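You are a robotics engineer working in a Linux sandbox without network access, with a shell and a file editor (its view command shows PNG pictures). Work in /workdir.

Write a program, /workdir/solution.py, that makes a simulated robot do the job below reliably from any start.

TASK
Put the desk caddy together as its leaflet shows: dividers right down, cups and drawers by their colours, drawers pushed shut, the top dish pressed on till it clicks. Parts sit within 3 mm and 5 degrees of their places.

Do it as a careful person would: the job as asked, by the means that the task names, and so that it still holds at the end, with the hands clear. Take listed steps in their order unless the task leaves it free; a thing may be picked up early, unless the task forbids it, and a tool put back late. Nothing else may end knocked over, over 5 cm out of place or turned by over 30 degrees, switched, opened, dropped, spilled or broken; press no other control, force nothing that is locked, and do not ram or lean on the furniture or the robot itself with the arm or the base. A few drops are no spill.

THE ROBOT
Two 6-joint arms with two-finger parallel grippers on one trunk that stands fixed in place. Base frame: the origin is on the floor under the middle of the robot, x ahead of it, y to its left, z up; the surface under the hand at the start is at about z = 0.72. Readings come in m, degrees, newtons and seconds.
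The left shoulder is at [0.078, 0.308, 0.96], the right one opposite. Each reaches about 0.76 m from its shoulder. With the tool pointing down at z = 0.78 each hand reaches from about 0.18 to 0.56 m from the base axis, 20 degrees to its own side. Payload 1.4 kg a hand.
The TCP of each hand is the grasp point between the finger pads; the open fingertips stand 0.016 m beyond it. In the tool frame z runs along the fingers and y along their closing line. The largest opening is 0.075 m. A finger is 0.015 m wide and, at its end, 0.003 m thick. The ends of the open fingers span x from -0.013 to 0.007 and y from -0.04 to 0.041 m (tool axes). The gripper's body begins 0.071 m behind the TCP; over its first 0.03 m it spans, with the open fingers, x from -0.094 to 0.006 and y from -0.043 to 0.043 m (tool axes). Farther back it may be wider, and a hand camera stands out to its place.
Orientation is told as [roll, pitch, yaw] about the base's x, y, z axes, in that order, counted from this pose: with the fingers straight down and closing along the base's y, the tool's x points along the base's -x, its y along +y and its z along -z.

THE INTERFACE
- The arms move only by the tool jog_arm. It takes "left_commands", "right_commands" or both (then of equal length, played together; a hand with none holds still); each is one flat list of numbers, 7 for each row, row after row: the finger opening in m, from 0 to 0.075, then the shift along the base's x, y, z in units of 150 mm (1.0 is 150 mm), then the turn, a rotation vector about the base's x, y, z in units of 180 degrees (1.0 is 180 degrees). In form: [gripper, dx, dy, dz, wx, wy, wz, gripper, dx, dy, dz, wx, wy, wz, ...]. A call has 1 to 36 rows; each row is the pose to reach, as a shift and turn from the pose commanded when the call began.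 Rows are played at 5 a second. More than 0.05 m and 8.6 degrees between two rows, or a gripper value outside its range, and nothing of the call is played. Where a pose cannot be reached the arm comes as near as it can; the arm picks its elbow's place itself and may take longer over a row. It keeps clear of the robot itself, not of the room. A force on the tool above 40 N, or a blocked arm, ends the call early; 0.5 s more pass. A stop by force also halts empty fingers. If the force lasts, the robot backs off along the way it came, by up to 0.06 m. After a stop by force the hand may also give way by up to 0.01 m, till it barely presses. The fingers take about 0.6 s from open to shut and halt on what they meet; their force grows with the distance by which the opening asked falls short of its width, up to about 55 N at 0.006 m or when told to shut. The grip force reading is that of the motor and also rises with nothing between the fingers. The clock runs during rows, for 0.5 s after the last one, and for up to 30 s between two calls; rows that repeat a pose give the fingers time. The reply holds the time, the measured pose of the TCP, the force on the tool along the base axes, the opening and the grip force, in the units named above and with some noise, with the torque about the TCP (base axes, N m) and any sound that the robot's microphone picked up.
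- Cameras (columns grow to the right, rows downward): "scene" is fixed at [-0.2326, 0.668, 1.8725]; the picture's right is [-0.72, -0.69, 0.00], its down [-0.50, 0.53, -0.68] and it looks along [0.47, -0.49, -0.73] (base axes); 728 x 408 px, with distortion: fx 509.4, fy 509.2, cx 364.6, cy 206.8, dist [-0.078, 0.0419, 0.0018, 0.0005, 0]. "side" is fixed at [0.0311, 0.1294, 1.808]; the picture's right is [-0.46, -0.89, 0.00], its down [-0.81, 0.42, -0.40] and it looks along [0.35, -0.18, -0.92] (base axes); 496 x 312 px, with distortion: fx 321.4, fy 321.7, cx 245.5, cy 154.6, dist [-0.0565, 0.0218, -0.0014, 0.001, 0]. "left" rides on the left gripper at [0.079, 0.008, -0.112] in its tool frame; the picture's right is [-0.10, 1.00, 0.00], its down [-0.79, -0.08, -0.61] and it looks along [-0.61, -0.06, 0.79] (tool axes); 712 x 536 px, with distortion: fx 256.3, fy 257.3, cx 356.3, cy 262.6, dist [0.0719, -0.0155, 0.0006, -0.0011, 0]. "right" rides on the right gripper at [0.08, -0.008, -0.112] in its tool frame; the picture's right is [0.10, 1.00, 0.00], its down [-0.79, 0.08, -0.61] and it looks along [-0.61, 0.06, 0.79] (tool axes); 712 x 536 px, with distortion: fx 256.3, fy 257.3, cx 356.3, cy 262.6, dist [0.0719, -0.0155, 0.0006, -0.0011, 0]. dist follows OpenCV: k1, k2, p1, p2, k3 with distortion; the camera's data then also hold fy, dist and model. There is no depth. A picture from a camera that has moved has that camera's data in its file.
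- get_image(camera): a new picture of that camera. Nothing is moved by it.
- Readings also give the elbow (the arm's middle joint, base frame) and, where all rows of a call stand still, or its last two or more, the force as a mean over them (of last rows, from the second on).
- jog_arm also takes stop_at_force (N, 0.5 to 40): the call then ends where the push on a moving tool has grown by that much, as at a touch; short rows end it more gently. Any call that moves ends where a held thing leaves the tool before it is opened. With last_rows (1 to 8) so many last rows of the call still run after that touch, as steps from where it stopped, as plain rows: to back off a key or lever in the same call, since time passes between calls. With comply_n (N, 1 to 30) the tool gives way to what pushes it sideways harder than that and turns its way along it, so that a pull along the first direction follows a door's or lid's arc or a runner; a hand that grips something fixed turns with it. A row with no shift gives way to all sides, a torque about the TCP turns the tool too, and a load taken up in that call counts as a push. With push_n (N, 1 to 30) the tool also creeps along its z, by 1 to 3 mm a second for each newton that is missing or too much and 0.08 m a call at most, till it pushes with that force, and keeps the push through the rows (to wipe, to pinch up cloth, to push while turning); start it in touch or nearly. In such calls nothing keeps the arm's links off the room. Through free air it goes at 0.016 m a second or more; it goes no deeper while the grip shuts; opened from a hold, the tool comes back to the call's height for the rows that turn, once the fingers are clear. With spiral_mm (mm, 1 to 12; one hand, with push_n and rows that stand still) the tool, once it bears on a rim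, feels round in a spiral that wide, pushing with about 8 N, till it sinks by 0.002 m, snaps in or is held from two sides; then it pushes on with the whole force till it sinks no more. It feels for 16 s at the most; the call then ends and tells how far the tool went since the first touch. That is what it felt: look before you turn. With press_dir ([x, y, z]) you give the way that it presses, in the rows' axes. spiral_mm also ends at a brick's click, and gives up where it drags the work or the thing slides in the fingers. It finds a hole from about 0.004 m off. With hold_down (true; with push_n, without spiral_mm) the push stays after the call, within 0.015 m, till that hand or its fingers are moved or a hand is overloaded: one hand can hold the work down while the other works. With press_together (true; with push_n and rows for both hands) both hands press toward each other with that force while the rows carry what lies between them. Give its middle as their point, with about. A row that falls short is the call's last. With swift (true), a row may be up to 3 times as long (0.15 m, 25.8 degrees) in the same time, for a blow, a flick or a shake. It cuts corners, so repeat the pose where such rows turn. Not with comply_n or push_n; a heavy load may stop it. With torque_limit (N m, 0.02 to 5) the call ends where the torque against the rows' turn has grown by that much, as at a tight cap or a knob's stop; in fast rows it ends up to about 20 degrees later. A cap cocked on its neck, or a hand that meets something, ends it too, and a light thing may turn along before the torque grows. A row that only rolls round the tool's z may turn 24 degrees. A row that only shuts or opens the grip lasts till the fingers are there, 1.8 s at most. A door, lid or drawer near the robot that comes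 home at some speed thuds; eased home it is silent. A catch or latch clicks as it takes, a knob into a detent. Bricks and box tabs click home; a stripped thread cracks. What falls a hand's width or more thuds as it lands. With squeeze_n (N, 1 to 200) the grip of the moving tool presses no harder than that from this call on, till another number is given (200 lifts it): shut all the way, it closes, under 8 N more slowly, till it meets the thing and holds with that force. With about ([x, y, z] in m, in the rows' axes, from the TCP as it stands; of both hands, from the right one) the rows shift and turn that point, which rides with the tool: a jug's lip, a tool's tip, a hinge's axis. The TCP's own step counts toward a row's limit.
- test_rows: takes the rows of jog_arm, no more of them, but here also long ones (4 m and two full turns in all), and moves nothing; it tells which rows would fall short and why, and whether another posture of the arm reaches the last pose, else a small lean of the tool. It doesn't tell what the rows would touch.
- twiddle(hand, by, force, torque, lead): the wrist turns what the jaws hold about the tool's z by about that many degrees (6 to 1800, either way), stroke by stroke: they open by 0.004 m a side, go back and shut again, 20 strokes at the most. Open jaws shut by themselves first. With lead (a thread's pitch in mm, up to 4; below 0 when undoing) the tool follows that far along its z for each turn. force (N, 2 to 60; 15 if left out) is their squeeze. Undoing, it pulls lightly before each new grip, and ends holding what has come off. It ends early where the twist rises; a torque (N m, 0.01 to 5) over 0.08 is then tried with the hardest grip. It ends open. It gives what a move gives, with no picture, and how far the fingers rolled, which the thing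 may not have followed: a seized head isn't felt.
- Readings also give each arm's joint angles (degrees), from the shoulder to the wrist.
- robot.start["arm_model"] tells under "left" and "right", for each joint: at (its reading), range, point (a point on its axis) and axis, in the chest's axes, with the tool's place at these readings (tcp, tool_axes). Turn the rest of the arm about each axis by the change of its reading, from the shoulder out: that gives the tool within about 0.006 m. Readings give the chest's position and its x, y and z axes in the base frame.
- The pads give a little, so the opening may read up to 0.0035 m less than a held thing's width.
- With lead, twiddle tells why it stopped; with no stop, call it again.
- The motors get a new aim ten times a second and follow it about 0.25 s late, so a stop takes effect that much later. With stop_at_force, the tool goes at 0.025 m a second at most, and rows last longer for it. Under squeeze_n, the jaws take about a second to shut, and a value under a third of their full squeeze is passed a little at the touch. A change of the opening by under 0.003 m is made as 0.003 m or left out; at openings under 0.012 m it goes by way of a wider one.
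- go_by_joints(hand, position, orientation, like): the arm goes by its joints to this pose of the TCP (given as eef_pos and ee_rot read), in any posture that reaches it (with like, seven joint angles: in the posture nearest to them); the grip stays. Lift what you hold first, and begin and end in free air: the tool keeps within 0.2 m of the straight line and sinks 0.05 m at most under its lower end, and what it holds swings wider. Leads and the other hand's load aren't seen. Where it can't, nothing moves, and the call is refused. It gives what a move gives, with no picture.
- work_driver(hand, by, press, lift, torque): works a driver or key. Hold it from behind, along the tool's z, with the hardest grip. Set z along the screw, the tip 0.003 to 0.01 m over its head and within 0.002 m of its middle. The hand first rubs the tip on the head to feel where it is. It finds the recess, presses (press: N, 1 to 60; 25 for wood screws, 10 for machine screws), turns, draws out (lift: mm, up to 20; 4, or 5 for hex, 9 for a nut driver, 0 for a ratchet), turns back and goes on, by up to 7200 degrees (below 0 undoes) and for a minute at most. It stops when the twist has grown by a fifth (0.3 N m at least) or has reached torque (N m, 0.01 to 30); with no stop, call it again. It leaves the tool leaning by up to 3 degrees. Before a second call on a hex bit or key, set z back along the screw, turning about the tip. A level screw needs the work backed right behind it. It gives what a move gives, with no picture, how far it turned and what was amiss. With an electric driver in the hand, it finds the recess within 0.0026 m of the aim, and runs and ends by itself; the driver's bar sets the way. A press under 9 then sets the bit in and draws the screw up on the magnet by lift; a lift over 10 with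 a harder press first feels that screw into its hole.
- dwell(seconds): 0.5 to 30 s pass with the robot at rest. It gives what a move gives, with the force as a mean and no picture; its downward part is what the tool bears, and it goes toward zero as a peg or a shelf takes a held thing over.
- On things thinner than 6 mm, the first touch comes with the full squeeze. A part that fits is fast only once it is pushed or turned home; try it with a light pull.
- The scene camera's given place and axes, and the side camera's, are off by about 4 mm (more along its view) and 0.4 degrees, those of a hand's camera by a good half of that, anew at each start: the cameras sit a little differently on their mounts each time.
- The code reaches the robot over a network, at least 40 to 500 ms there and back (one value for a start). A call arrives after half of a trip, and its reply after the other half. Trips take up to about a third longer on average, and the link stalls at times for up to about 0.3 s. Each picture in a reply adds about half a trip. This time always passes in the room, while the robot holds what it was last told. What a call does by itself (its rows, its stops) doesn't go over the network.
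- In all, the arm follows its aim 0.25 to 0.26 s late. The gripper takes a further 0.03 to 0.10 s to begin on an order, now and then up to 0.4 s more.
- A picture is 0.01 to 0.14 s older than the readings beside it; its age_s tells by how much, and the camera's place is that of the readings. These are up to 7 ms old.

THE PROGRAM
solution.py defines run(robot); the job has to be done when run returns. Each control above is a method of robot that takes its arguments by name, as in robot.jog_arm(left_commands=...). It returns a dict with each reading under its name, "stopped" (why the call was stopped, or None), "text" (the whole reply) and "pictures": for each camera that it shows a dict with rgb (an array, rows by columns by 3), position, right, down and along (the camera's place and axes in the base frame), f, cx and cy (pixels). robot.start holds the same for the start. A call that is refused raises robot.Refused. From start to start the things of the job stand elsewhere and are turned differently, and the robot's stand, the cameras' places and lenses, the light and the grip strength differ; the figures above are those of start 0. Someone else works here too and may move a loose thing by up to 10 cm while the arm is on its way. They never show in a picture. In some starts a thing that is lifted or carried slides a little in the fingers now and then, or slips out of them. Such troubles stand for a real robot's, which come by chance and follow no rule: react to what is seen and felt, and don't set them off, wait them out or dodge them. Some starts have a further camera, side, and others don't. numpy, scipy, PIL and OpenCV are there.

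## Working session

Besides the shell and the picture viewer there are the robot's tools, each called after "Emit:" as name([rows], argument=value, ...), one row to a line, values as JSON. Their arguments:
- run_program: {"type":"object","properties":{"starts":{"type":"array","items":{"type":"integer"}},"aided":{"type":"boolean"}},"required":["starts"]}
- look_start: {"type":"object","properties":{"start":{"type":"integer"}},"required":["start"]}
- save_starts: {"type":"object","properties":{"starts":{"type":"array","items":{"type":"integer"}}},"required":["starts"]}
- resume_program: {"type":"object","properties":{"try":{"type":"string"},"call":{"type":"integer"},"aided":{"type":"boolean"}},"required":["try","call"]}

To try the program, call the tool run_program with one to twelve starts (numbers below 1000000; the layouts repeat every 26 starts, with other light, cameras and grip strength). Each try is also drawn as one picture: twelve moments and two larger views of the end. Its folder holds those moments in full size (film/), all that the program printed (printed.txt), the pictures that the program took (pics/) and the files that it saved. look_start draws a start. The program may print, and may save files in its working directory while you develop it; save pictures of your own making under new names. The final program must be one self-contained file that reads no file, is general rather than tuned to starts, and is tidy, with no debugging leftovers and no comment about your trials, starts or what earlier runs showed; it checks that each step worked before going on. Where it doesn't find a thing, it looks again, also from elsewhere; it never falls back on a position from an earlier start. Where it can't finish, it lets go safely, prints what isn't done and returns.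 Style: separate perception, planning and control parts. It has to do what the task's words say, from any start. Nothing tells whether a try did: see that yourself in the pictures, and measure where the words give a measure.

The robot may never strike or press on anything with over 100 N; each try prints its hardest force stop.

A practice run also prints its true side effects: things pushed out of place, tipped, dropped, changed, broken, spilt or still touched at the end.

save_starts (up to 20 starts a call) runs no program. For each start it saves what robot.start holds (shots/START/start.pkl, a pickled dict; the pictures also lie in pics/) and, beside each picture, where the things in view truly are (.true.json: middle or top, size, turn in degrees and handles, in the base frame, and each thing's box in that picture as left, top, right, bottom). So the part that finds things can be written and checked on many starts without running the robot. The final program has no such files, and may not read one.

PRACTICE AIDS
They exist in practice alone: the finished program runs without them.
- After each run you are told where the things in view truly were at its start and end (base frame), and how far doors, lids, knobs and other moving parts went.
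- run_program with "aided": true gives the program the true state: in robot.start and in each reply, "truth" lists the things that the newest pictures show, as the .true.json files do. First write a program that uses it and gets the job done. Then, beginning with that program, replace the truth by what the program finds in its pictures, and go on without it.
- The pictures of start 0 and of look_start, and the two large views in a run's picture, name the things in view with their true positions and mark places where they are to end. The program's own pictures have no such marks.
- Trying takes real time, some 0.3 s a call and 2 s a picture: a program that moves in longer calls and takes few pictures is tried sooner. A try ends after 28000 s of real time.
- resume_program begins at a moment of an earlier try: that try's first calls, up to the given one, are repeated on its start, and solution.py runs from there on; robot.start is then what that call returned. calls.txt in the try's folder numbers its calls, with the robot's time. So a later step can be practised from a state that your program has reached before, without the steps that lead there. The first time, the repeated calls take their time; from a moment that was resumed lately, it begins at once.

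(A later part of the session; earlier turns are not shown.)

View /workdir/view/a.png

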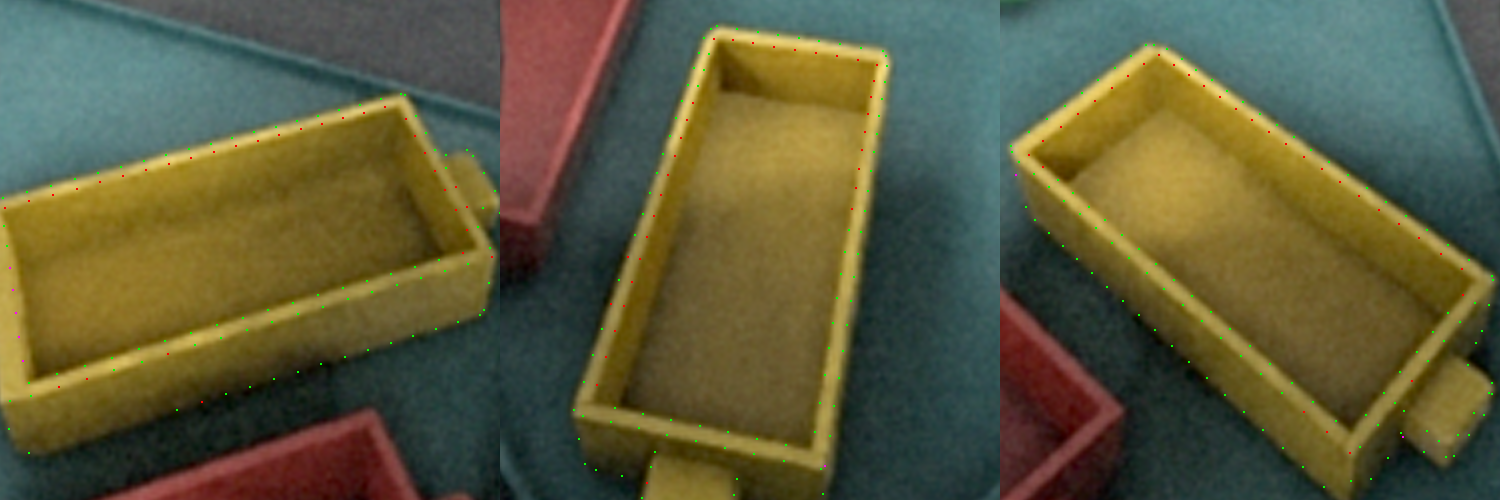

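```bash
cd /workdir; wc -l src/*.py; cat src/1_geometry.py src/2_product.py
```

```text
  183 src/1_geometry.py
  129 src/2_product.py
  456 src/3_perception.py
  217 src/4_control.py
  758 src/5_job.py
 1743 total
"""Assembles the desk caddy: dividers, cups, drawers and top dish, in the leaflet's order.

Lengths are millimetres. A pose is a 4 x 4 matrix. The file has five parts:
geometry, the product, perception, arm control, and the planning of the job.
"""
import itertools
from collections import Counter
from contextlib import suppress
from dataclasses import dataclass
from functools import cache

import cv2
import numpy as np
from numpy.linalg import inv, norm
from scipy.linalg import block_diag
from scipy.optimize import least_squares, minimize
from scipy.spatial import ConvexHull
from scipy.spatial.transform import Rotation

# ======================================================================== geometry

DESK = 720.0
FINGERS_DOWN = np.diag([-1.0, 1.0, -1.0, 1.0])
RANDOM = np.random.default_rng(0)


def frame(rotation, position):
    pose = np.eye(4)
    pose[:3, :3], pose[:3, 3] = rotation, position
    return pose


def at(x=0.0, y=0.0, z=0.0, roll=0.0, pitch=0.0, yaw=0.0):
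    """A pose from a shift and turns (degrees) about x, then y, then z."""
    return frame(Rotation.from_euler('xyz', [roll, pitch, yaw], degrees=True).as_matrix(), [x, y, z])


def twist(vector):
    return frame(Rotation.from_rotvec(vector[3:]).as_matrix(), vector[:3])


def untwist(pose):
    return np.r_[pose[:3, 3], Rotation.from_matrix(pose[:3, :3]).as_rotvec()]


def apply(pose, points):
    return np.asarray(points, float) @ pose[:3, :3].T + pose[:3, 3]


def unit(vectors):
    return vectors / (norm(vectors, axis=-1, keepdims=True) + 1e-12)


def yaw_of(pose):
    return np.degrees(np.arctan2(pose[1, 0], pose[0, 0]))


def apart(a, b):
    """The distance and the angle (degrees) between two poses."""
    step = untwist(inv(a) @ b)
    return norm(step[:3]), np.degrees(norm(step[3:]))


def line(a, b, step=5.0, turn=2.0):
    """Poses along the straight way from a to b, without a."""
    distance, angle = apart(a, b)
    count = int(max(1, np.ceil(distance / step), np.ceil(angle / turn)))
    whole = untwist(inv(a) @ b)
    return [a @ twist(whole * (i + 1) / count) for i in range(count)]


def tool_pose(x, y, z, heading=0.0, tilt=0.0):
    """Fingers down at a point, tilted toward a heading."""
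    return at(x, y, z, pitch=-tilt, yaw=heading) @ FINGERS_DOWN


def prism(outline, axis, low, high):
    """The corners of a convex outline drawn out along an axis."""
    flat = np.array(outline, float)
    return np.vstack([np.insert(flat, axis, low, axis=1), np.insert(flat, axis, high, axis=1)])


def box(x0, x1, y0, y1, z0, z1):
    return prism([(x0, y0), (x1, y0), (x1, y1), (x0, y1)], 2, z0, z1)


class Shape:
    """A union of convex solids, with points sampled along its creases."""
    SPACING = 1.5

    def __init__(self, solids, creases=True):
        planes = [np.unique(ConvexHull(s).equations.round(6), axis=0) for s in solids]
        most = max(map(len, planes))
        self.planes = np.array([np.vstack([p] + [p[:1]] * (most - len(p))) for p in planes], np.float32)
        self.corners = np.vstack(solids)
        self.low, self.high = self.corners.min(0), self.corners.max(0)
        self.middle, self.size = (self.low + self.high) / 2, self.high - self.low
        if creases:
            self._sample_creases(solids)

    def _sample_creases(self, prisms):
        points, ways, ranks = [], [], []
        for corners in prisms:
            n = len(corners) // 2
            for i in range(n):
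                j = (i + 1) % n
                for a, b in (corners[[i, j]], corners[[i + n, j + n]], corners[[i, i + n]]):
                    count = int(norm(b - a) / self.SPACING)
                    points += [a + (b - a) * (k + 0.5) / count for k in range(count)]
                    ways += [unit(b - a)] * count
                    ranks += [k - count // 2 for k in range(count)]
        points, ways = np.array(points), np.array(ways)
        u = unit(np.cross(ways, [0.31, 0.52, 0.79]))
        v = np.cross(ways, u)
        filled = np.mean([self.distance(points + 0.1 * (np.cos(a) * u + np.sin(a) * v)) <= 0
                          for a in np.linspace(0.05, 0.05 + 2 * np.pi, 24, endpoint=False)], axis=0)
        keep = np.zeros(len(points), bool)
        keep[np.unique(np.c_[points, ways ** 2].round(1), axis=0, return_index=True)[1]] = True
        keep &= filled < 0.43
        self.points, self.ways, self.ranks = points[keep], ways[keep], np.array(ranks)[keep]

    def probes(self, count):
        """Random points that should show the thing's colour, and as many that should not."""
        points = self.points[RANDOM.integers(len(self.points), size=count)] - self.middle
        half = self.size / 2
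        inner = points * RANDOM.uniform(0.2, 0.8, (count, 1)) ** 0.33
        return self.middle + np.array([inner, points * (1 + (5 + 0.06 * half.max()) / half)])

    def distance(self, points):
        """How far at the least each point is outside the shape."""
        return (np.tensordot(points, self.planes[..., :3], (1, 2)) + self.planes[..., 3]).max(2).min(1)

    @property
    def symmetric(self):
        return self.distance(self.corners * [-1, -1, 1]).max() < 0.1

    def lowest(self, pose):
        return apply(pose, self.corners)[:, 2].min()

    def resting(self, turn, x, y, floor):
        """The pose in which the shape, turned so, rests on a floor with its middle over a point."""
        return at(*(x, y) - apply(turn, self.middle)[:2], floor - self.lowest(turn)) @ turn

    def swivelled(self, pose, yaw):
        """A pose, turned about the upright through the shape's middle."""
        middle = apply(pose, self.middle)
        return at(*middle, yaw=yaw) @ at(*-middle) @ pose

    def cast(self, origin, rays):
        """How far each ray goes before it meets the shape, and the normal there."""
        depth, normal = np.full(len(rays), np.inf), np.zeros((len(rays), 3))
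        a, b = (self.low - origin) / (rays + 1e-12), (self.high - origin) / (rays + 1e-12)
        near = np.flatnonzero(np.minimum(a, b).max(1) <= np.maximum(a, b).min(1))
        if len(near):
            slope = np.tensordot(rays[near].astype(np.float32), self.planes[..., :3], (1, 2)) + np.float32(1e-9)
            reach = -(self.planes[..., :3] @ origin + self.planes[..., 3]).astype(np.float32) / slope
            entries = np.where(slope < 0, reach, -np.inf)
            entry, leave = entries.max(2), np.where(slope > 0, reach, np.inf).min(2)
            entry[(entry > leave) | (entry < 0)] = np.inf
            rows, solid = np.arange(len(near)), entry.argmin(1)
            depth[near] = entry[rows, solid]
            normal[near] = self.planes[solid, entries[rows, solid].argmax(1), :3]
        return depth, normal


class Thing:
    """A rigid thing. Its pose is kept relative to what carries it: a tray, the body or a hand."""

    def __init__(self, name, shape, colour, parent=None, local=None):
        self.name, self.shape, self.colour = name, shape, np.array(colour, float)
        self.parent, self.local = parent, np.eye(4) if local is None else local

    @property
    def pose(self):
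        return self.local if self.parent is None else self.parent.pose @ self.local

    def put(self, pose, parent):
        self.parent, self.local = parent, pose if parent is None else inv(parent.pose) @ pose

    def moves_with(self, other):
        return other is self or other is self.parent or (
            isinstance(self.parent, Thing) and self.parent.moves_with(other))


# ======================================================================== the product
# Each thing has its origin in the middle of its underside, x to the right and y to the rear.

DESK_COLOUR = (1.0, 1.0, 1.0)
COLOURS = {'cream': (2.8, 2.7, 2.36), 'teal': (0.65, 1.0, 1.0), 'steel': (1.45, 1.6, 1.68),
           'grey': (1.68, 1.82, 1.88), 'blue': (0.6, 1.0, 1.6), 'pink': (1.55, 0.98, 1.08),
           'red': (1.55, 0.57, 0.51), 'yellow': (2.3, 1.8, 0.6), 'green': (0.81, 1.52, 0.96),
           'black': (0.92, 0.92, 0.9)}
FLOOR = 4.0
TOWER_X, BAY_X = -90.0, 28.5
SQUARE_ON = -90.0
UPRIGHT, ON_ITS_REAR, ON_ITS_SIDE = at(), at(roll=-90), at(pitch=90)
RESTS = (UPRIGHT, ON_ITS_REAR, ON_ITS_SIDE, at(pitch=-90), at(roll=180))
PALM = box(-97, 12, -66, 66, -170, -58)


def body_solids():
    solids = [box(-120, 120, -60, 60, 0, 4), box(-120, -117, -60, 60, 4, 100), box(-63, -60, -60, 60, 4, 100),
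              box(-117, -63, 57, 60, 4, 100), box(-117, -63, -60, -57, 94, 100),
              box(-60, 117, -60, -57, 4, 42), box(-60, 117, 57, 60, 4, 78),
              prism([(-60, 4), (60, 4), (60, 78), (-60, 42)], 0, 117, 120)]
    solids += [box(-117, -63, -60, 57, z, z + 3) for z in (31, 61, 91)]
    for (y, height), x, side in itertools.product(((-19, 44), (19, 60)), (-60, 113), (-1, 1)):
        solids.append(box(x, x + 4, y + 1.9 * side, y + 5 * side, 4, height))
    return solids


class BodyShape(Shape):
    """The body is known by its tower and walls against the desk, whatever stands in its bay."""
    BRIGHT = [(-115, -65, -50, 55, 80, 98)] * 2 + [(-58, 115, -60, -57, 5, 38)] * 2 + [
        (-58, 115, 57, 60, 68, 76), (117, 120, -55, 40, 30, 42)]
    DARK = [(-120, 120, -76, -67, 0, 0)] * 2 + [(-140, -128, -60, 0, 0, 0), (128, 140, -60, 0, 0, 0),
                                                (-145, -130, -40, 60, 95, 100), (130, 145, -40, 30, 45, 60)]

    def probes(self, count):
        limits = np.array([self.BRIGHT, self.DARK])[:, np.arange(count) % 6]
        return RANDOM.uniform(limits[..., ::2], limits[..., 1::2])


def long_divider_solids(height, slot_floor):
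    solids = [box(-88, 88, -1.5, 1.5, 0, slot_floor),
              prism([(-27.5, slot_floor), (27.5, slot_floor), (27.5, height - 2), (25.5, height),
                     (-25.5, height), (-27.5, height - 2)], 1, -1.5, 1.5)]
    for s in (-1, 1):
        solids.append(prism([(88 * s, slot_floor), (31.5 * s, slot_floor), (31.5 * s, height - 2),
                             (33.5 * s, height), (88 * s, height)], 1, -1.5, 1.5))
    return solids


def cross_divider_solids():
    ys, feet = (-56.5, -21, -17, 17, 21, 56.5), (0, 27, 0, 36, 0)
    tops = [59 + y * 34 / 113 for y in ys]
    return [prism([(ys[i], z), (ys[i + 1], z), (ys[i + 1], tops[i + 1]), (ys[i], tops[i])], 0, -1.5, 1.5)
            for i, z in enumerate(feet)]


def ring(width, depth, inset, corner):
    """The outline of a rectangle whose corners are cut off."""
    a, b, c = width / 2 - inset, depth / 2 - inset, max(corner - 0.6 * inset, 0.3)
    return [(c - a, -b), (a - c, -b), (a, c - b), (a, b - c), (a - c, b), (c - a, b), (-a, b - c), (-a, c - b)]


def tub_solids(width, depth, height, wall, corner, floor, draft):
    """An open box with rounded corners, whose sides draw in by a draft toward the bottom."""
    def level(z, inset):
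        return np.insert(ring(width, depth, inset + draft * (1 - z / height), corner + 0.6 * draft * (1 - z / height)),
                         2, z, axis=1)
    walls = [np.vstack([np.vstack([level(z, 0)[[i - 1, i]], level(z, wall)[[i, i - 1]]]) for z in (floor, height)])
             for i in range(8)]
    return [np.vstack([level(0, 0), level(floor, 0)])] + walls


def drawer_solids():
    face = [0, 1, 5, 4]
    nose = np.vstack([box(-26.5, 26.5, 51, 51, 0, 25.7)[face], box(-25.2, 25.2, 57, 57, 1.3, 24.4)[face]])
    return [box(-26.5, 26.5, -59, 51, 0, 3), box(-26.5, -23.5, -59, 51, 3, 25.7), box(23.5, 26.5, -59, 51, 3, 25.7),
            box(-23.5, 23.5, -59, -56, 3, 25.7), box(-9, 9, -71, -59, 8, 18), nose]


def holder_solids():
    solids = []
    for side in (-1, 1):
        solids += [box(-15, 15, y + 2 * side, y + 6.7 * side, 4, 18) for y in (80, 130)]
        solids += [box(x + 2 * side, x + 6.7 * side, -27, 3, 4, 18) for x in (-35, 35)]
    return solids


def finger_corners(side):
    """A finger and a small margin, in tool axes, with its pad at y = 0."""
    sections = ((17.5, -5, 5), (0, -20, 9), (-20, -40, 16), (-40, -63, 25), (-62, -88, 30))
    return np.array([(x, y * side, z) for z, far, thick in sections for x in (far, 9) for y in (-1, thick)], float)


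@cache
def hand_shape(opening):
    """The fingers, the palm, the camera and the wrist, in tool axes."""
    fingers = [finger_corners(side) + [0, side * opening / 2, 0] for side in (-1, 1)]
    camera = prism([(9, -95), (100, -95), (115, -120), (9, -170)], 1, -30, 30)
    return Shape([*fingers, PALM, camera, box(-85, 0, -45, 45, -260, -170)], False)


class Kit:
    """The caddy's parts, where they are packed, and where the leaflet puts them."""

    def __init__(self):
        tray = tub_solids(200, 330, 10.7, 2.5, 7, FLOOR, 0)
        self.body = Thing('body', BodyShape(body_solids()), COLOURS['cream'])
        self.dividers_tray = Thing('dividers tray', Shape(tray + holder_solids()), COLOURS['teal'])
        self.drawers_tray = Thing('drawers tray', Shape(tray), COLOURS['teal'])
        cross = Shape(cross_divider_solids())
        drawer = Shape(drawer_solids())
        tall_cup, low_cup = (Shape(tub_solids(54, 34, height, 2, 2.6, 2, 1.7)) for height in (98, 74))
        right, left = self.dividers_tray, self.drawers_tray
        leaflet = (
            ('low long divider', Shape(long_divider_solids(54, 26)), 'steel', right, (0, 80), (BAY_X, -19, FLOOR)),
            ('tall long divider', Shape(long_divider_solids(70, 34)), 'steel', right, (0, 130), (BAY_X, 19, FLOOR)),
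            ('left cross divider', cross, 'steel', right, (-35, -12), (BAY_X - 29.5, 0, FLOOR)),
            ('right cross divider', cross, 'steel', right, (35, -12), (BAY_X + 29.5, 0, FLOOR)),
            ('blue cup', tall_cup, 'blue', right, (-45, -122), (BAY_X, 38.7, FLOOR)),
            ('pink cup', low_cup, 'pink', right, (45, -122), (BAY_X, -38.7, FLOOR)),
            ('red drawer', drawer, 'red', left, (-43, -69.5), (TOWER_X, 0, 4)),
            ('yellow drawer', drawer, 'yellow', left, (43, -69.5), (TOWER_X, 0, 34)),
            ('green drawer', drawer, 'green', left, (-43, 85.5), (TOWER_X, 0, 64)),
            ('top dish', Shape(tub_solids(53, 113, 22, 2, 2.3, 2, 2)), 'grey', left, (43, 82), (TOWER_X, 0, 94)))
        self.parts = [Thing(name, shape, COLOURS[colour], tray, at(*packed, FLOOR))
                      for name, shape, colour, tray, packed, _ in leaflet]
        self.seats = {row[0]: at(*row[-1]) for row in leaflet}
```

```bash
cd /workdir; cat src/3_perception.py
```

```text
# ======================================================================== perception
# Things are found by their colour and then measured by fitting their model's edges to the pictures.

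FOUND = 0.45
PROPPED = 5.0
MOSTLY_HUE = np.eye(3) - 0.87 / 3


def doubt(shift, turn, pivot=np.eye(4)):
    """The covariance of a pose, from standard deviations (mm, degrees) along and about the axes of a pivot."""
    spread = np.r_[np.broadcast_to(shift, 3), np.radians(np.broadcast_to(turn, 3))] + 1e-5
    axes = pivot[:3, :3]
    root = np.block([[axes, np.cross(pivot[:3, 3], axes.T).T], [np.zeros((3, 3)), axes]]) * spread
    return root @ root.T


def flat_doubt(shift, turn):
    """The doubt about a thing that stands on something level."""
    return doubt((shift, shift, 0), (0, 0, turn))


def camera_pose(picture):
    axes = np.array([picture['right'], picture['down'], picture['along']], float).T
    return frame(Rotation.from_matrix(axes).as_matrix(), np.array(picture['position']) * 1000)


class View:
    """A picture, the camera that took it, and the things that may stand in it."""

    def __init__(self, picture, owner, things):
        self.owner, self.things = owner, things
        self.image = cv2.GaussianBlur(picture['rgb'].astype(np.float32), (0, 0), 0.7)
        self.size = np.array(self.image.shape[1::-1])
        self.focal = np.array([picture['f'], picture.get('fy', picture['f'])])
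        self.centre = np.array([picture['cx'], picture['cy']]) - 0.5
        self.distortion = picture.get('dist', np.zeros(5))

    def project(self, points):
        local = apply(inv(self.owner.camera), points)
        x, y = np.moveaxis(local[..., :2] / np.maximum(local[..., 2:], 1.0), -1, 0).clip(-2, 2)
        k1, k2, p1, p2, k3 = self.distortion
        r2 = np.minimum(x * x + y * y, 4)
        gain = 1 + r2 * (k1 + r2 * (k2 + r2 * k3))
        bent = np.stack([x * gain + 2 * p1 * x * y + p2 * (r2 + 2 * x * x),
                         y * gain + 2 * p2 * x * y + p1 * (r2 + 2 * y * y)], -1)
        return np.where(local[..., 2:] > 15, self.centre + self.focal * bent, -1e4)

    def inside(self, pixels, margin=0):
        return ((pixels >= margin) & (pixels <= self.size - 1 - margin)).all(-1)

    def trace(self, rays):
        """For each ray from the camera: the depth, the thing met (-1 the desk, -2 unknown) and its normal."""
        origin = self.owner.camera[:3, 3]
        depth = (DESK - 0.5 - origin[2]) / np.minimum(rays[:, 2], -1e-6)
        ahead = origin[0] + depth * rays[:, 0]
        met, normals = np.where((ahead > 250) & (ahead < 740), -1, -2), np.tile([0.0, 0, 1], (len(rays), 1))
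        for k, thing in enumerate(self.things):
            pose = thing.pose
            reach, normal = thing.shape.cast(apply(inv(pose), origin), rays @ pose[:3, :3])
            nearer = reach < depth
            depth[nearer], met[nearer], normals[nearer] = reach[nearer], k, normal[nearer] @ pose[:3, :3].T
        return depth, met, normals

    def likeness(self, colour, missing):
        """How well each pixel fits a colour, taking the grey desk and gripper as the reference.

        The missing things may be anywhere, so the place where they were counts as desk."""
        grid = np.mgrid[-1.1:1.1:40j, -0.9:0.9:30j].reshape(2, -1).T
        rays = unit(np.c_[grid, np.ones(len(grid))]) @ self.owner.camera[:3, :3].T
        met = self.trace(rays)[1]
        pixels = self.project(self.owner.camera[:3, 3] + 100 * rays)
        grey = np.array([t.name == 'hand' or t in missing for t in self.things] + [False, True])[met]
        grey &= self.inside(pixels)
        reference = np.median(self.image[tuple(pixels[grey].astype(int).T[::-1])], axis=0)
        error = np.log((cv2.GaussianBlur(self.image, (0, 0), 1.0) + 2) / (reference + 2) / colour)
        hue = np.log(colour) - np.log(colour).mean()
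        bright = error.mean(2)
        along = error @ unit(hue)
        aside = error @ np.cross(unit(hue), unit(np.ones(3)))
        return np.exp(-0.5 * ((bright / 0.55) ** 2 + (along / (0.05 + 0.4 * norm(hue))) ** 2
                              + (aside / (0.05 + 0.15 * norm(hue))) ** 2))


class Outline:
    """The edges of some things that a view should show, and the contrast expected across each."""

    def __init__(self, view, things, gap=3.0):
        self.view, self.things = view, things
        origin = view.owner.camera[:3, 3]
        points = np.vstack([apply(t.pose, t.shape.points) for t in things])
        ways = np.vstack([t.shape.ways @ t.pose[:3, :3].T for t in things])
        ranks = np.concatenate([t.shape.ranks for t in things])
        whose = np.repeat(np.arange(len(things)), [len(t.shape.ranks) for t in things])
        pixels = view.project(points)
        along = view.project(points + ways) - pixels
        stride = 2 ** np.ceil(np.log2(np.maximum(gap / (Shape.SPACING * norm(along, axis=1) + 0.05), 1)))
        keep = np.flatnonzero(view.inside(pixels, 5) & (ranks % stride == 0))
        keep = keep[view.trace(unit(points[keep] - origin))[0] > norm(points[keep] - origin, axis=1) - 0.4]
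        points, ways, pixels, whose = points[keep], ways[keep], pixels[keep], whose[keep]
        across = unit(along[keep])[:, ::-1] * [-1, 1]
        slopes = np.stack([((view.project(points + 0.1 * e) - pixels) * across).sum(1) * 10 for e in np.eye(3)], 1)
        aside = unit(np.cross(ways, points - origin))
        aside *= 0.6 / ((slopes * aside).sum(1, keepdims=True) + 1e-9)
        contrast, worth = self._expect(np.array([view.things.index(t) for t in things])[whose], unit(points - origin),
                                       view.trace(unit(points - aside - origin)),
                                       view.trace(unit(points + aside - origin)))
        keep = worth > 0
        self.points, self.pixels, self.across, self.whose = points[keep], pixels[keep], across[keep], whose[keep]
        self.slopes, self.contrast, self.worth = slopes[keep], contrast[keep], worth[keep]

    def __len__(self):
        return len(self.points)

    def _expect(self, own, rays, before, after):
        """The step in log colour across each edge (zero where its sign is unknown) and how much the edge counts."""
        things = self.view.things
        colours = np.log([t.colour for t in things] + [DESK_COLOUR] * 2)
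        hands = np.array([t.name == 'hand' for t in things] + [False] * 2)
        (depth_a, met_a, normal_a), (depth_b, met_b, normal_b) = before, after
        jump = np.abs(depth_b - depth_a) > 5
        front = np.where(jump, np.sign(depth_a - depth_b), 0)
        shading = 0.25 * (normal_b - normal_a)[:, 2] + 0.15 * front * np.where(front > 0, normal_b.T, normal_a.T)[2]
        walled = np.array([t.name == 'body' for t in things] + [False] * 2)
        for sign, (depth, met, normal) in ((1, before), (-1, after)):
            low = self.view.owner.camera[2, 3] + depth * rays[:, 2] < DESK + FLOOR + 1
            shading += 0.5 * sign * (jump & walled[met] & low & (normal[:, 2] > 0.9))
        contrast = colours[met_b] - colours[met_a] + shading[:, None]
        strong = norm(contrast, axis=1)
        grazing = ((met_a == own) & ((normal_a * rays).sum(1) > -0.2)
                   | (met_b == own) & ((normal_b * rays).sum(1) > -0.2))
        unsure = (met_a == -2) | (met_b == -2) | (strong < 0.2) | (grazing & (met_a == met_b))
        worth = np.where(unsure | grazing, 0.35, np.clip(0.4 + 0.6 * strong, 0, 1))
        rounded = (met_a == met_b) & ~jump & ((normal_a * normal_b).sum(1) > 0.5)
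        worth[((met_a != own) & (met_b != own)) | hands[met_a] | hands[met_b] | rounded] = 0
        return np.where(unsure[:, None], 0, contrast), worth

    def jacobian(self, nodes):
        """How far each edge moves across itself, in pixels, as each node is nudged in its own axes."""
        blocks = []
        for node in nodes:
            sign = np.array([[int(t.moves_with(node)) - int(node is self.view.owner)] for t in self.things])
            pose, slopes = node.pose, self.slopes * sign[self.whose]
            blocks += [slopes @ pose[:3, :3], np.cross(self.points - pose[:3, 3], slopes) @ pose[:3, :3]]
        return np.hstack(blocks)

    def find_steps(self, centres, reach, most):
        """The places (pixels across each edge) and strengths of the fitting colour steps in the picture."""
        places = centres[:, None] + np.arange(-reach - 1, reach + 1.01, 0.5)
        pixels = self.pixels[:, None] + places[..., None] * self.across[:, None]
        along = (self.across[:, ::-1] * [1.5, -1.5])[:, None]
        profile = sum(cv2.remap(self.view.image, (pixels + k * along).astype(np.float32), None, cv2.INTER_CUBIC,
                                borderMode=cv2.BORDER_REPLICATE) for k in (-1, 0, 1)) / 3
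        slope = profile[:, 2:] - profile[:, :-2]
        steep = norm(slope, axis=2)
        before, here, after = steep[:, :-2], steep[:, 1:-1], steep[:, 2:]
        places = places[:, 2:-2] + 0.25 * (before - after) / np.minimum(before - 2 * here + after, -1e-6)
        relative = slope[:, 1:-1] / (np.maximum(profile[:, 2:-2], 0) + 12)
        height = norm(relative, axis=2)
        expected = norm(self.contrast, axis=1, keepdims=True)
        agree = (unit(relative @ MOSTLY_HUE) * unit(self.contrast @ MOSTLY_HUE)[:, None]).sum(2)
        agree = np.where(expected > 0, agree.clip(0), 1)
        strength = agree * height ** 2 / (height ** 2 + (0.025 + 0.04 * expected) ** 2)
        strength *= (here >= before) & (here > after) & self.view.inside(pixels[:, 2:-2], 2)
        best = np.argsort(-strength, axis=1)[:, :most]
        return np.take_along_axis(places, best, 1), np.take_along_axis(strength, best, 1)


def attract(places, strengths, offsets, width):
    """For edges lying at these offsets: how sure each is to be on a step, and how far off that step is."""
    gaps = places - offsets[..., None]
    likeness = strengths * np.exp(-0.5 * (gaps / width) ** 2)
    total = likeness.sum(-1)
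    return total / (total + 0.25), (likeness * gaps).sum(-1) / (total + 1e-9), likeness.max(-1)


def best_offsets(worth, centres, basis, places, strengths):
    """Searches the shifts centres + basis @ z, z about normal, for the one that puts most edges on steps."""
    some = np.arange(len(worth))[::max(1, len(worth) // 130)]
    centres_all, basis_all = centres, basis
    centres, basis, places, strengths = centres[some], basis[some], places[some], strengths[some]
    worth = worth[some] / worth[some].sum()

    def merit(z, width):
        return attract(places, strengths, centres + z @ basis.T, width)[2] @ worth - 0.004 * (z * z).sum(1)

    spread = np.sqrt((basis ** 2).sum(1).mean())
    width = np.clip(0.3 * spread, 1.2, 6)
    z = RANDOM.normal(size=(int(np.clip(200 * spread, 100, 2000)), basis.shape[1])) * 1.3
    z[0] = 0
    z = z[np.r_[0, np.argsort(-merit(z, width))[:30]]]
    for width in np.geomspace(width, 0.9, 12):
        sure, gaps, _ = attract(places, strengths, centres + z @ basis.T, width)
        weighted = (sure * worth * 40 / width ** 2)[..., None] * basis
        pull = (weighted * gaps[..., None]).sum(1) - z
        z += np.linalg.solve(weighted.transpose(0, 2, 1) @ basis + np.eye(basis.shape[1]), pull[..., None])[..., 0]
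    return centres_all + basis_all @ z[merit(z, 1.0).argmax()]


def match(outlines, centres, basis=None):
    """Matches outlines to their pictures, within the shifts of a basis if there is one.

    Gives, for each edge, how sure the match is, its offset in pixels and how well it fits."""
    reach = 3 if basis is None else int(np.clip(3 * np.percentile(norm(basis, axis=1), 80) + 3, 4, 45))
    pieces = np.split(centres, np.cumsum([len(o) for o in outlines]))
    places, strengths = map(np.vstack, zip(*(o.find_steps(c, reach, 3 + reach // 6) for o, c in zip(outlines, pieces))))
    if basis is not None:
        centres = best_offsets(np.concatenate([o.worth for o in outlines]), centres, basis, places, strengths)
    sure, gaps, likeness = attract(places, strengths, centres, 1.0)
    return sure, centres + gaps, likeness


@dataclass
class Fit:
    """For each thing, the share of its edges that were found and how many were looked for."""
    support: dict
    amount: dict
    information: np.ndarray

    def saw(self, thing, least=FOUND):
        return self.support.get(thing, 0) >= least

    def overall(self, things):
        amounts = [self.amount.get(t, 0) for t in things]
        return np.dot(amounts, [self.support.get(t, 0) for t in things]) / (sum(amounts) + 20)

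    def evidence(self, thing):
        """How many more of a thing's edges were found than it takes."""
        return self.amount.get(thing, 0) * (self.support.get(thing, 0) - FOUND)


def fit_edges(stages, doubts, rounds=4):
    """Corrects the poses of doubtful things and hands so that the things' edges lie on the pictures' edges.

    A stage is some things and the views they are matched in, within the doubt that earlier stages have left."""
    nodes = list(doubts)
    prior, moved = block_diag(*(inv(doubts[n]) for n in nodes)), np.zeros(6 * len(nodes))
    for round_number in range(rounds):
        searching = round_number < rounds - 2
        normal, pull = prior.copy(), -prior @ moved
        found, amount = Counter(), Counter()
        for things, views in stages:
            outlines = [o for o in (Outline(v, things, 5.0 if searching else 3.0) for v in views) if o.worth.sum() > 5]
            if not outlines:
                continue
            jacobian = np.vstack([o.jacobian(nodes) for o in outlines])
            centres, basis = np.zeros(len(jacobian)), None
            if searching:
                room = np.linalg.cholesky(inv(prior + 0.05 * (normal - prior)))
                u, s, _ = np.linalg.svd(jacobian @ room, full_matrices=False)
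                basis = (u * s)[:, :9]
                if round_number:
                    basis *= min(1.0, 3.0 / np.sqrt((basis ** 2).sum(1).mean() + 1e-9))
                else:
                    centres = jacobian @ np.linalg.solve(normal, pull)
            sure, offsets, likeness = match(outlines, centres, basis)
            for outline, (k, thing) in itertools.product(outlines, enumerate(things)):
                worth = np.concatenate([o.worth * (o.whose == k) * (o is outline) for o in outlines])
                found[thing] += likeness @ worth
                amount[thing] += worth.sum()
                if likeness @ worth > 0.3 * worth.sum() + 0.5:
                    weights = sure * worth / (0.25 + sure @ worth / 120)
                    normal += jacobian.T @ (weights[:, None] * jacobian)
                    pull += jacobian.T @ (weights * offsets)
        step = np.linalg.solve(normal, pull)
        moved += step
        for node, nudge in zip(nodes, step.reshape(-1, 6)):
            node.local = node.local @ twist(nudge)
    return Fit({t: found[t] / (amount[t] + 2) for t in found}, amount, normal)


def colour_guesses(view, group, rest, reach, turn, count):
    """The best places, by colour alone, for a group whose first thing rests like `rest`, within a reach and a turn."""
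    shape, probes = group[0].shape, []
    middle, size = apply(rest, shape.middle), shape.size.max()
    for thing in group:
        pose = rest @ inv(group[0].pose) @ thing.pose
        probes.append((cv2.GaussianBlur(view.likeness(thing.colour, group), (0, 0), 2.0),
                       apply(pose, thing.shape.probes(30 + 90 // len(group))) - middle))
    steps = np.arange(-reach, reach + 1, 3 + size / 60)
    shifts = np.array([(x, y, 0) for x in steps for y in steps])
    yaws = np.arange(-turn, turn + 1, np.clip(1200 / size, 4, 10))
    scores = np.zeros((len(yaws), len(shifts)))
    for (i, yaw), (likeness, points) in itertools.product(enumerate(yaws), probes):
        pixels = view.project(middle + shifts[:, None, None] + apply(at(yaw=yaw), points))
        column, row = np.moveaxis(pixels.round().clip(0, view.size - 1).astype(int), -1, 0)
        seen = view.inside(pixels)
        means = (likeness[row, column] * seen).sum(2) / (seen.sum(2) + 0.3 * points.shape[1])
        scores[i] += means[:, 0] - 0.8 * means[:, 1]
    guesses = []
    for _ in range(count):
        i, j = np.unravel_index(scores.argmax(), scores.shape)
        guesses.append(at(*shifts[j]) @ shape.swivelled(rest, yaws[i]))
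        scores[np.ix_(np.abs(yaws - yaws[i]) < 11, norm(shifts - shifts[j], axis=1) < 22)] = -9
    return guesses


def try_guesses(view, group, guesses, arm_doubt, propped=0.0):
    """Fits a group from each guess of its first thing's pose, which may be propped up by so many mm and degrees.

    Gives each fit, with the pose and the hand's correction that go with it, and changes nothing."""
    thing, arm = group[0], view.owner
    before, results = (thing.local, arm.local), []
    for guess in guesses:
        thing.put(guess, thing.parent)
        level = inv(guess) @ at(*apply(guess, thing.shape.middle))
        doubts = {thing: doubt((7, 7, propped), (propped, propped, 5), level), arm: arm_doubt}
        results.append((fit_edges([(group, [view])], doubts, 5), thing.pose, arm.local))
        dev_guess(thing, results[-1][0], group)  #dev
        thing.local, arm.local = before
    return results


def search(view, group, guesses, arm_doubt, propped=0.0, least=FOUND):
    """Moves a group's first thing to the best of some guesses, if it is found at any. Tells whether it was."""
    results = try_guesses(view, group, guesses, arm_doubt, propped)
    fit, pose, correction = max(results, key=lambda result: result[0].overall(group))
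    if fit.overall(group) < least:
        return False
    group[0].put(pose, group[0].parent)
    view.owner.local = correction
    return True


def flips(shape, pose):
    """The ways in which a part can lie in the box that it fills at a pose; one with like ends faces the robot."""
    poses = [pose @ at(*shape.middle) @ turn @ at(*-shape.middle)
             for turn in (at(), at(yaw=180), at(roll=180), at(pitch=180))]
    return [p for p in poses if p[2, 1] < 0.7 and not (shape.symmetric and p[2, 2] > 0.7 and p[0, 1] < 0)]


@dataclass
class Sighting:
    """Where a hand's camera stood relative to a thing, at some joint readings."""
    arm: object
    joints: np.ndarray
    thing: Thing
    camera: np.ndarray
    whitener: np.ndarray


def calibrate(arms, sightings):
    """Finds each arm's joint zero errors and camera mount, and the places of the sighted things."""
    things = list(dict.fromkeys(s.thing for s in sightings))
    spread = np.r_[np.radians([0.8, 1.3, 1.5, 2.0, 2.0, 2.5]), 1.5, 1.5, 3.0, np.radians([0.25] * 3)]

    def unpack(x):
        errors = x[:12 * len(arms)].reshape(-1, 12) * spread
        places = x[12 * len(arms):].reshape(-1, 3)
        return ({arm: (e[:6], arm.told_mount @ twist(e[6:])) for arm, e in zip(arms, errors)},
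                {t: at(px, py, DESK, yaw=yaw) for t, (px, py, yaw) in zip(things, places)})

    def residuals(x):
        models, places = unpack(x)
        out = [x[:12 * len(arms)]]
        for s in sightings:
            offsets, mount = models[s.arm]
            miss = s.whitener @ untwist(mount @ inv(places[s.thing] @ s.camera) @ s.arm.forward(s.joints + offsets))
            out.append(miss / (1 + miss @ miss / 25) ** 0.25)
        return np.concatenate(out)

    start = np.concatenate([np.zeros(12 * len(arms))] + [[*t.pose[:2, 3], yaw_of(t.pose)] for t in things])
    models, places = unpack(least_squares(residuals, start, x_scale='jac', max_nfev=25).x)
    for arm, (offsets, mount) in models.items():
        arm.offsets, arm.mount, arm.local = offsets, mount, np.eye(4)
    for thing, pose in places.items():
        thing.local = pose


class Scene:
    """What the robot knows of the things on the desk, and its ways to learn more."""

    def __init__(self, kit, arms):
        self.kit, self.arms = kit, arms
        self.known, self.sightings = [], []

    def view(self, arm):
        return View(arm.picture(), arm, self.known + [t for a in self.arms for t in (*a.fingers, a.palm)])

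    def group(self, base):
        """A tray with what is still packed on it, or the body."""
        return [base] + [p for p in self.kit.parts if p.parent is base and base is not self.kit.body]

    def discover(self, arm, base, x, y):
        """Searches a picture for the body or a tray in a wide region round (x, y)."""
        group = self.group(base)
        self.known += [t for t in [base] + self.kit.parts if t.moves_with(base) and t not in self.known]
        view = self.view(arm)
        guesses = colour_guesses(view, group, at(x, y, DESK, yaw=SQUARE_ON), 150, 48, 4)
        found = search(view, group, guesses, doubt(5, 2))
        dev_say('  discover', base.name, found, dev_pose(base.pose))  #dev
        return found

    def seek(self, arm, part, x, y, reach):
        """Searches a picture for what may be a loose part, whichever way up, within a reach of (x, y)."""
        view = self.view(arm)
        dev_seek(view, part, x, y, reach)  #dev
        rests = [part.shape.resting(rest, x, y, DESK + FLOOR) for rest in (UPRIGHT, ON_ITS_REAR, ON_ITS_SIDE)]
        guesses = [flip for rest in rests for guess in colour_guesses(view, [part], rest, reach, 90, 8)
                   for flip in flips(part.shape, guess)]
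        found = search(view, [part], guesses, doubt(2, 0.5), PROPPED, 0.33)
        if found:
            part.put(part.pose, None)
        dev_found(part, found)  #dev
        return found

    def weigh(self, arm, part, poses):
        """Refines some poses that a loose part may have by a new picture, and gives the fit of each."""
        view = self.view(arm)
        dev_seek(view, part, poses)  #dev
        fits, poses, _ = zip(*try_guesses(view, [part], poses, doubt(2, 0.5), PROPPED))
        dev_say('  weigh', *[f'{f.support.get(part, 0):.2f}/{f.amount.get(part, 0):.0f}' for f in fits])  #dev
        return fits, poses

    def sight(self, arm, base):
        """Takes a picture of the body or a tray to calibrate the arm by."""
        view, group = self.view(arm), self.group(base)
        fit = [fit_edges([(group, [view])], {arm: doubt(8, turn)}) for turn in (3, 1.5)][-1]
        dev_fit('sight', [view], fit)  #dev
        if fit.overall(group) < FOUND:
            return False
        whitener = np.linalg.cholesky(inv(inv(fit.information) + doubt(0.9, 0.2))).T
        self.sightings.append(Sighting(arm, arm.joints, base, inv(base.pose) @ arm.camera, whitener))
        calibrate(self.arms, self.sightings)
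        return True

    def forget(self, base):
        """Ties the sightings so far to the place where a thing stood, as it may have been moved since."""
        former = Thing(base.name, base.shape, base.colour, local=base.pose)
        for sighting in self.sightings:
            if sighting.thing is base:
                sighting.thing = former

    def look(self, arms, base, part=None, part_doubts=(None,), base_doubt=flat_doubt(3, 1.5)):
        """Measures the hands, the body or a tray, and a part against each other.

        Each further doubt about the part is tried only while the fit is poor."""
        views = [self.view(arm) for arm in arms]
        doubts = {base: base_doubt, **{arm: doubt(2.5, 0.5) for arm in arms}}
        stages = [([t for t in self.group(base) if t is not part], [view]) for view in views]
        stages += [([part], views)] if part else []
        before = {node: node.local for node in [*doubts, part or base]}
        results = []
        for rank, part_doubt in enumerate(part_doubts):
            if not rank: dev_before(views, stages, {**doubts, part or base: part_doubt if part else base_doubt})  #dev
            fit = fit_edges(stages, {**doubts, part: part_doubt} if part else doubts)
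            results.append((fit.support.get(part or base, 0) - 0.03 * rank, fit, {n: n.local for n in before}))
            for node, local in before.items():
                node.local = local
            if fit.saw(part or base, 0.5):
                break
        _, fit, found = max(results, key=lambda result: result[0])
        for node in before if fit.saw(part or base, 0.25) else ():
            node.local = found[node]
        dev_fit('look', views, fit, part)  #dev
        return fit
```

```bash
cd /workdir; cat src/4_control.py
```

```text
# ======================================================================== arm control

UPPER_ARM, FOREARM, WRIST_LINK = 264.0, (245.0, 0.0, 60.0), 74.0
FOREARM_LENGTH, FOREARM_BEND = norm(FOREARM), np.arctan2(FOREARM[2], FOREARM[0])
TOOL = np.array([44.0, 0.0, 166.2])
JOINT_LIMITS = np.radians([[-140, -88, -76, -88, -88, -118], [140, 118, 85, 88, 88, 118]])
FRICTION_LAG = np.radians([0.18, 0.62, 0.35, 0.26, 0.30, 0.20])
FRICTION_BUILD = np.radians(0.15)
STIFFNESS = np.array([80.0, 80.0, 80.0, 10.0, 10.0, 10.0]) * 1000
FULLY_OPEN = 75.0


class Setback(Exception):
    """A step went otherwise than planned."""


def spin(axis, angle):
    return Rotation.from_rotvec(np.eye(3)[axis] * angle).as_matrix()


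def spare_reach(elbow):
    """How much farther an arm with this elbow angle can stretch."""
    bend = elbow + np.pi / 2 - FOREARM_BEND
    return UPPER_ARM / 2 * (1 - np.cos(bend) if bend > 0 else bend) - 1


class Arm:
    """One arm. Its poses are true ones: the readings, corrected by the calibration and the last picture."""

    def __init__(self, robot, side):
        self.robot, self.side = robot, side
        self.sign = 1 if side == 'left' else -1
        self.shoulder = np.array([60.0, 300.0 * self.sign, 960.0])
        self.offsets, self.local, self._cached = np.zeros(6), np.eye(4), (None, None)
        self.fingers = [Thing('hand', Shape([finger_corners(s)], False), COLOURS['black'], self) for s in (-1, 1)]
        self.palm = Thing('hand', Shape([PALM], False), COLOURS['black'], self)
        self.aim = self._read(robot.start)
        self.mount = self.told_mount = inv(self.aim) @ camera_pose(robot.start['pictures'][side])
        self.asked_opening, self.heard, self.lost = min(self.opening, FULLY_OPEN), '', False

    @property
    def heard_click(self):
        return 'snap' in self.heard or 'click' in self.heard

    # ---- kinematics

    def forward(self, q):
        swing = spin(2, q[0])
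        link = swing @ spin(1, q[1] + q[2] + q[3])
        axes = link @ spin(2, q[4]) @ spin(0, q[5]) @ spin(1, np.pi / 2)
        reach = [20, 0, 0] + spin(1, q[1]) @ [0, 0, UPPER_ARM] + spin(1, q[1] + q[2]) @ FOREARM
        return frame(axes, self.shoulder + swing @ reach + link @ [WRIST_LINK, 0, 0] + axes @ TOOL)

    def inverse(self, pose):
        """The joint angles for a pose; for one that is too far away the elbow bends backward, past its limit."""
        wrist = pose[:3, 3] - pose[:3, :3] @ TOOL - self.shoulder
        swing = np.arctan2(wrist[1], wrist[0])
        axes = spin(2, -swing) @ pose[:3, :3] @ spin(1, -np.pi / 2)
        pitch = np.arctan2(-axes[2, 0], axes[0, 0])
        out, up = norm(wrist[:2]) - 20 - WRIST_LINK * np.cos(pitch), wrist[2] + WRIST_LINK * np.sin(pitch)
        cosine = (out ** 2 + up ** 2 - UPPER_ARM ** 2 - FOREARM_LENGTH ** 2) / (2 * UPPER_ARM * FOREARM_LENGTH)
        bend = np.arccos(max(cosine, -1)) if cosine <= 1 else 1 - cosine
        upper = np.arctan2(out, up) - np.arctan2(FOREARM_LENGTH * np.sin(bend),
                                                 UPPER_ARM + FOREARM_LENGTH * np.cos(bend))
        elbow = bend - np.pi / 2 + FOREARM_BEND
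        return np.array([swing, upper, elbow, pitch - upper - elbow, np.arcsin(np.clip(axes[1, 0], -1, 1)),
                         np.arctan2(-axes[1, 2], axes[1, 1])])

    @property
    def pose(self):
        key = (self.joints + self.offsets).tobytes()
        if key != self._cached[0]:
            self._cached = key, self.forward(self.joints + self.offsets)
        return self._cached[1] @ self.local

    @property
    def camera(self):
        return self.pose @ self.mount

    def joints_for(self, pose):
        return self.inverse(pose @ inv(self.local)) - self.offsets

    def room_from_trunk(self, pose):
        """How far the hand's camera stays from the trunk, both truly and by the readings."""
        cameras = [(tool @ self.mount)[:3, 3] for tool in (pose, self.forward(self.joints_for(pose)))]
        return min(max(x - 194, z - 950) for x, _, z in cameras)

    def ease(self, pose):
        """How much a pose leaves to the nearest limit: degrees of a joint, or mm of reach or from the trunk."""
        q = self.joints_for(pose)
        spare = np.degrees(np.minimum(q - JOINT_LIMITS[0], JOINT_LIMITS[1] - q))
        if q[2] < 0:
            spare[2] = spare_reach(q[2] + min(0, self.offsets[2]))
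        return min(*spare, self.room_from_trunk(pose))

    def can_reach(self, pose):
        return self.ease(pose) >= -5

    def ease_for_fine_work(self, pose):
        """Like ease, allowing for a wrist that is farther out than read: the readings err by a turn about the TCP."""
        told = self.forward(self.joints_for(pose))
        return min(self.ease(pose), spare_reach(self.inverse(frame(pose[:3, :3], told[:3, 3]))[2]))

    def yielding(self, pose, force):
        """The joint shifts that make the soft arm exert a force (N) at the TCP."""
        q = self.joints_for(pose)
        levers = np.array([self.forward(q + 1e-4 * e)[:3, 3] - self.forward(q)[:3, 3] for e in np.eye(6)]) / 1e-4
        return levers @ force / STIFFNESS

    # ---- calls to the robot

    def _read(self, reply):
        told = at(*np.array(reply[self.side + '_eef_pos']) * 1000, *reply[self.side + '_ee_rot']) @ FINGERS_DOWN
        self.joints, self.opening = self.inverse(told), reply[self.side + '_opening'] * 1000
        for finger, side in zip(self.fingers, (-1, 1)):
            finger.local = at(y=side * self.opening / 2)
        return told

    def _call(self, control, **arguments):
        try:
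            return getattr(self.robot, control)(**arguments)
        except self.robot.Refused as refusal:
            raise Setback(f'the {self.side} arm refused: {refusal}') from refusal

    def picture(self):
        picture = self._call('get_image', camera=self.side)['pictures'][self.side]
        self.joints = self.inverse(camera_pose(picture) @ inv(self.told_mount))
        return picture

    def _play(self, joint_rows, **options):
        """Sends rows of joint aims, cut so that none is too long."""
        poses, last = [], self.aim
        for q in joint_rows:
            poses += line(last, self.forward(q), 48, 8.3)
            last = poses[-1]
        for first in range(0, len(poses), 36):
            rows = []
            for pose in poses[first:first + 36]:
                turn = Rotation.from_matrix(pose[:3, :3] @ self.aim[:3, :3].T).as_rotvec()
                rows += [self.asked_opening / 1000, *(pose - self.aim)[:3, 3] / 150, *turn / np.pi]
            reply = self._call('jog_arm', **{self.side + '_commands': [float(v) for v in rows]}, **options)
            self.aim, told = pose, self._read(reply)
            self.heard += ' '.join(row for row in reply['text'].splitlines() if row.startswith('heard'))
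            dev_reply(self, reply, joint_rows)  #dev
            if reply['stopped'] or 'as far as the arm can' in reply['text']:
                self.aim = told
                self.lost |= 'left the' in str(reply['stopped'])
                raise Setback(f"the {self.side} arm stopped: {reply['stopped'] or 'out of reach'}")

    def jump(self, pose):
        """Goes to a pose high over the desk by the robot's own joint move, which also sets the aim anew."""
        self.local = np.eye(4)
        aim = self.forward(self.joints_for(pose))
        angles = Rotation.from_matrix((aim @ FINGERS_DOWN)[:3, :3]).as_euler('xyz', degrees=True)
        self._read(self._call('go_by_joints', hand=self.side, position=(aim[:3, 3] / 1000).tolist(),
                              orientation=angles.tolist()))
        self.aim = aim

    # ---- motions

    def _check_reach(self, pose):
        if not self.can_reach(pose):
            raise Setback(f'the {self.side} arm cannot reach a pose')

    def _follow(self, joint_rows):
        """Follows a path with the aims ahead of it by as much as each joint's friction holds it back."""
        lead, rows = self.inverse(self.aim) - self.joints, []
        for last, q in zip([self.joints, *joint_rows], joint_rows):
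            lead = np.clip(lead + FRICTION_LAG * (q - last) / FRICTION_BUILD, -FRICTION_LAG, FRICTION_LAG)
            rows.append(q + lead)
        self._play(rows)

    def go(self, *poses, pace=25.0):
        """Moves through free air by way of some poses; the pace is in mm a row."""
        rows, last = [], self.joints
        for pose in poses:
            self._check_reach(pose)
            q = self.joints_for(pose)
            distance, angle = apart(self.forward(last), self.forward(q))
            count = int(max(distance / pace, angle / pace * 4, 1)) + 1
            rows += list(np.linspace(last, q, count + 1)[1:])
            last = q
        self._follow(rows + rows[-1:])
        if apart(self.forward(self.joints), self.aim)[0] > 18:
            raise Setback(f'the {self.side} hand met something on its way')

    def glide(self, *poses, pace=3.0):
        """Moves along straight lines, slowing down at the end."""
        path = [self.pose]
        for pose in poses:
            self._check_reach(pose)
            path += line(path[-1], pose, pace, pace / 2)
        rows = [self.joints_for(p) for p in path]
        self._follow(rows[1:-1] + [rows[-1] + (rows[-2] - rows[-1]) * rest for rest in (0.5, 0.2, 0)])

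    def settle(self, pose, close_enough):
        """Corrects the tool toward a pose till a test of the tool's pose is passed. Tells whether it was."""
        for _ in range(5):
            if close_enough(self.pose):
                return True
            self.glide(pose, pace=2)
        return close_enough(self.pose)

    def press(self, pose, force):
        """Builds up a force against something that the tool touches at a pose, and keeps it."""
        push, q = self.yielding(pose, force), self.joints_for(pose)
        self._follow(np.linspace(q, q + push, 4 + int(norm(force) / 3))[1:])

    def relax(self):
        """Brings the aim back to where the tool is."""
        self._play(np.linspace(self.inverse(self.aim), self.joints, 4)[1:])

    def grip(self, opening, squeeze=None):
        self.asked_opening, self.lost = float(np.clip(opening, 0, FULLY_OPEN)), False
        self._play([self.inverse(self.aim)] * 4, **({'squeeze_n': squeeze} if squeeze else {}))
```

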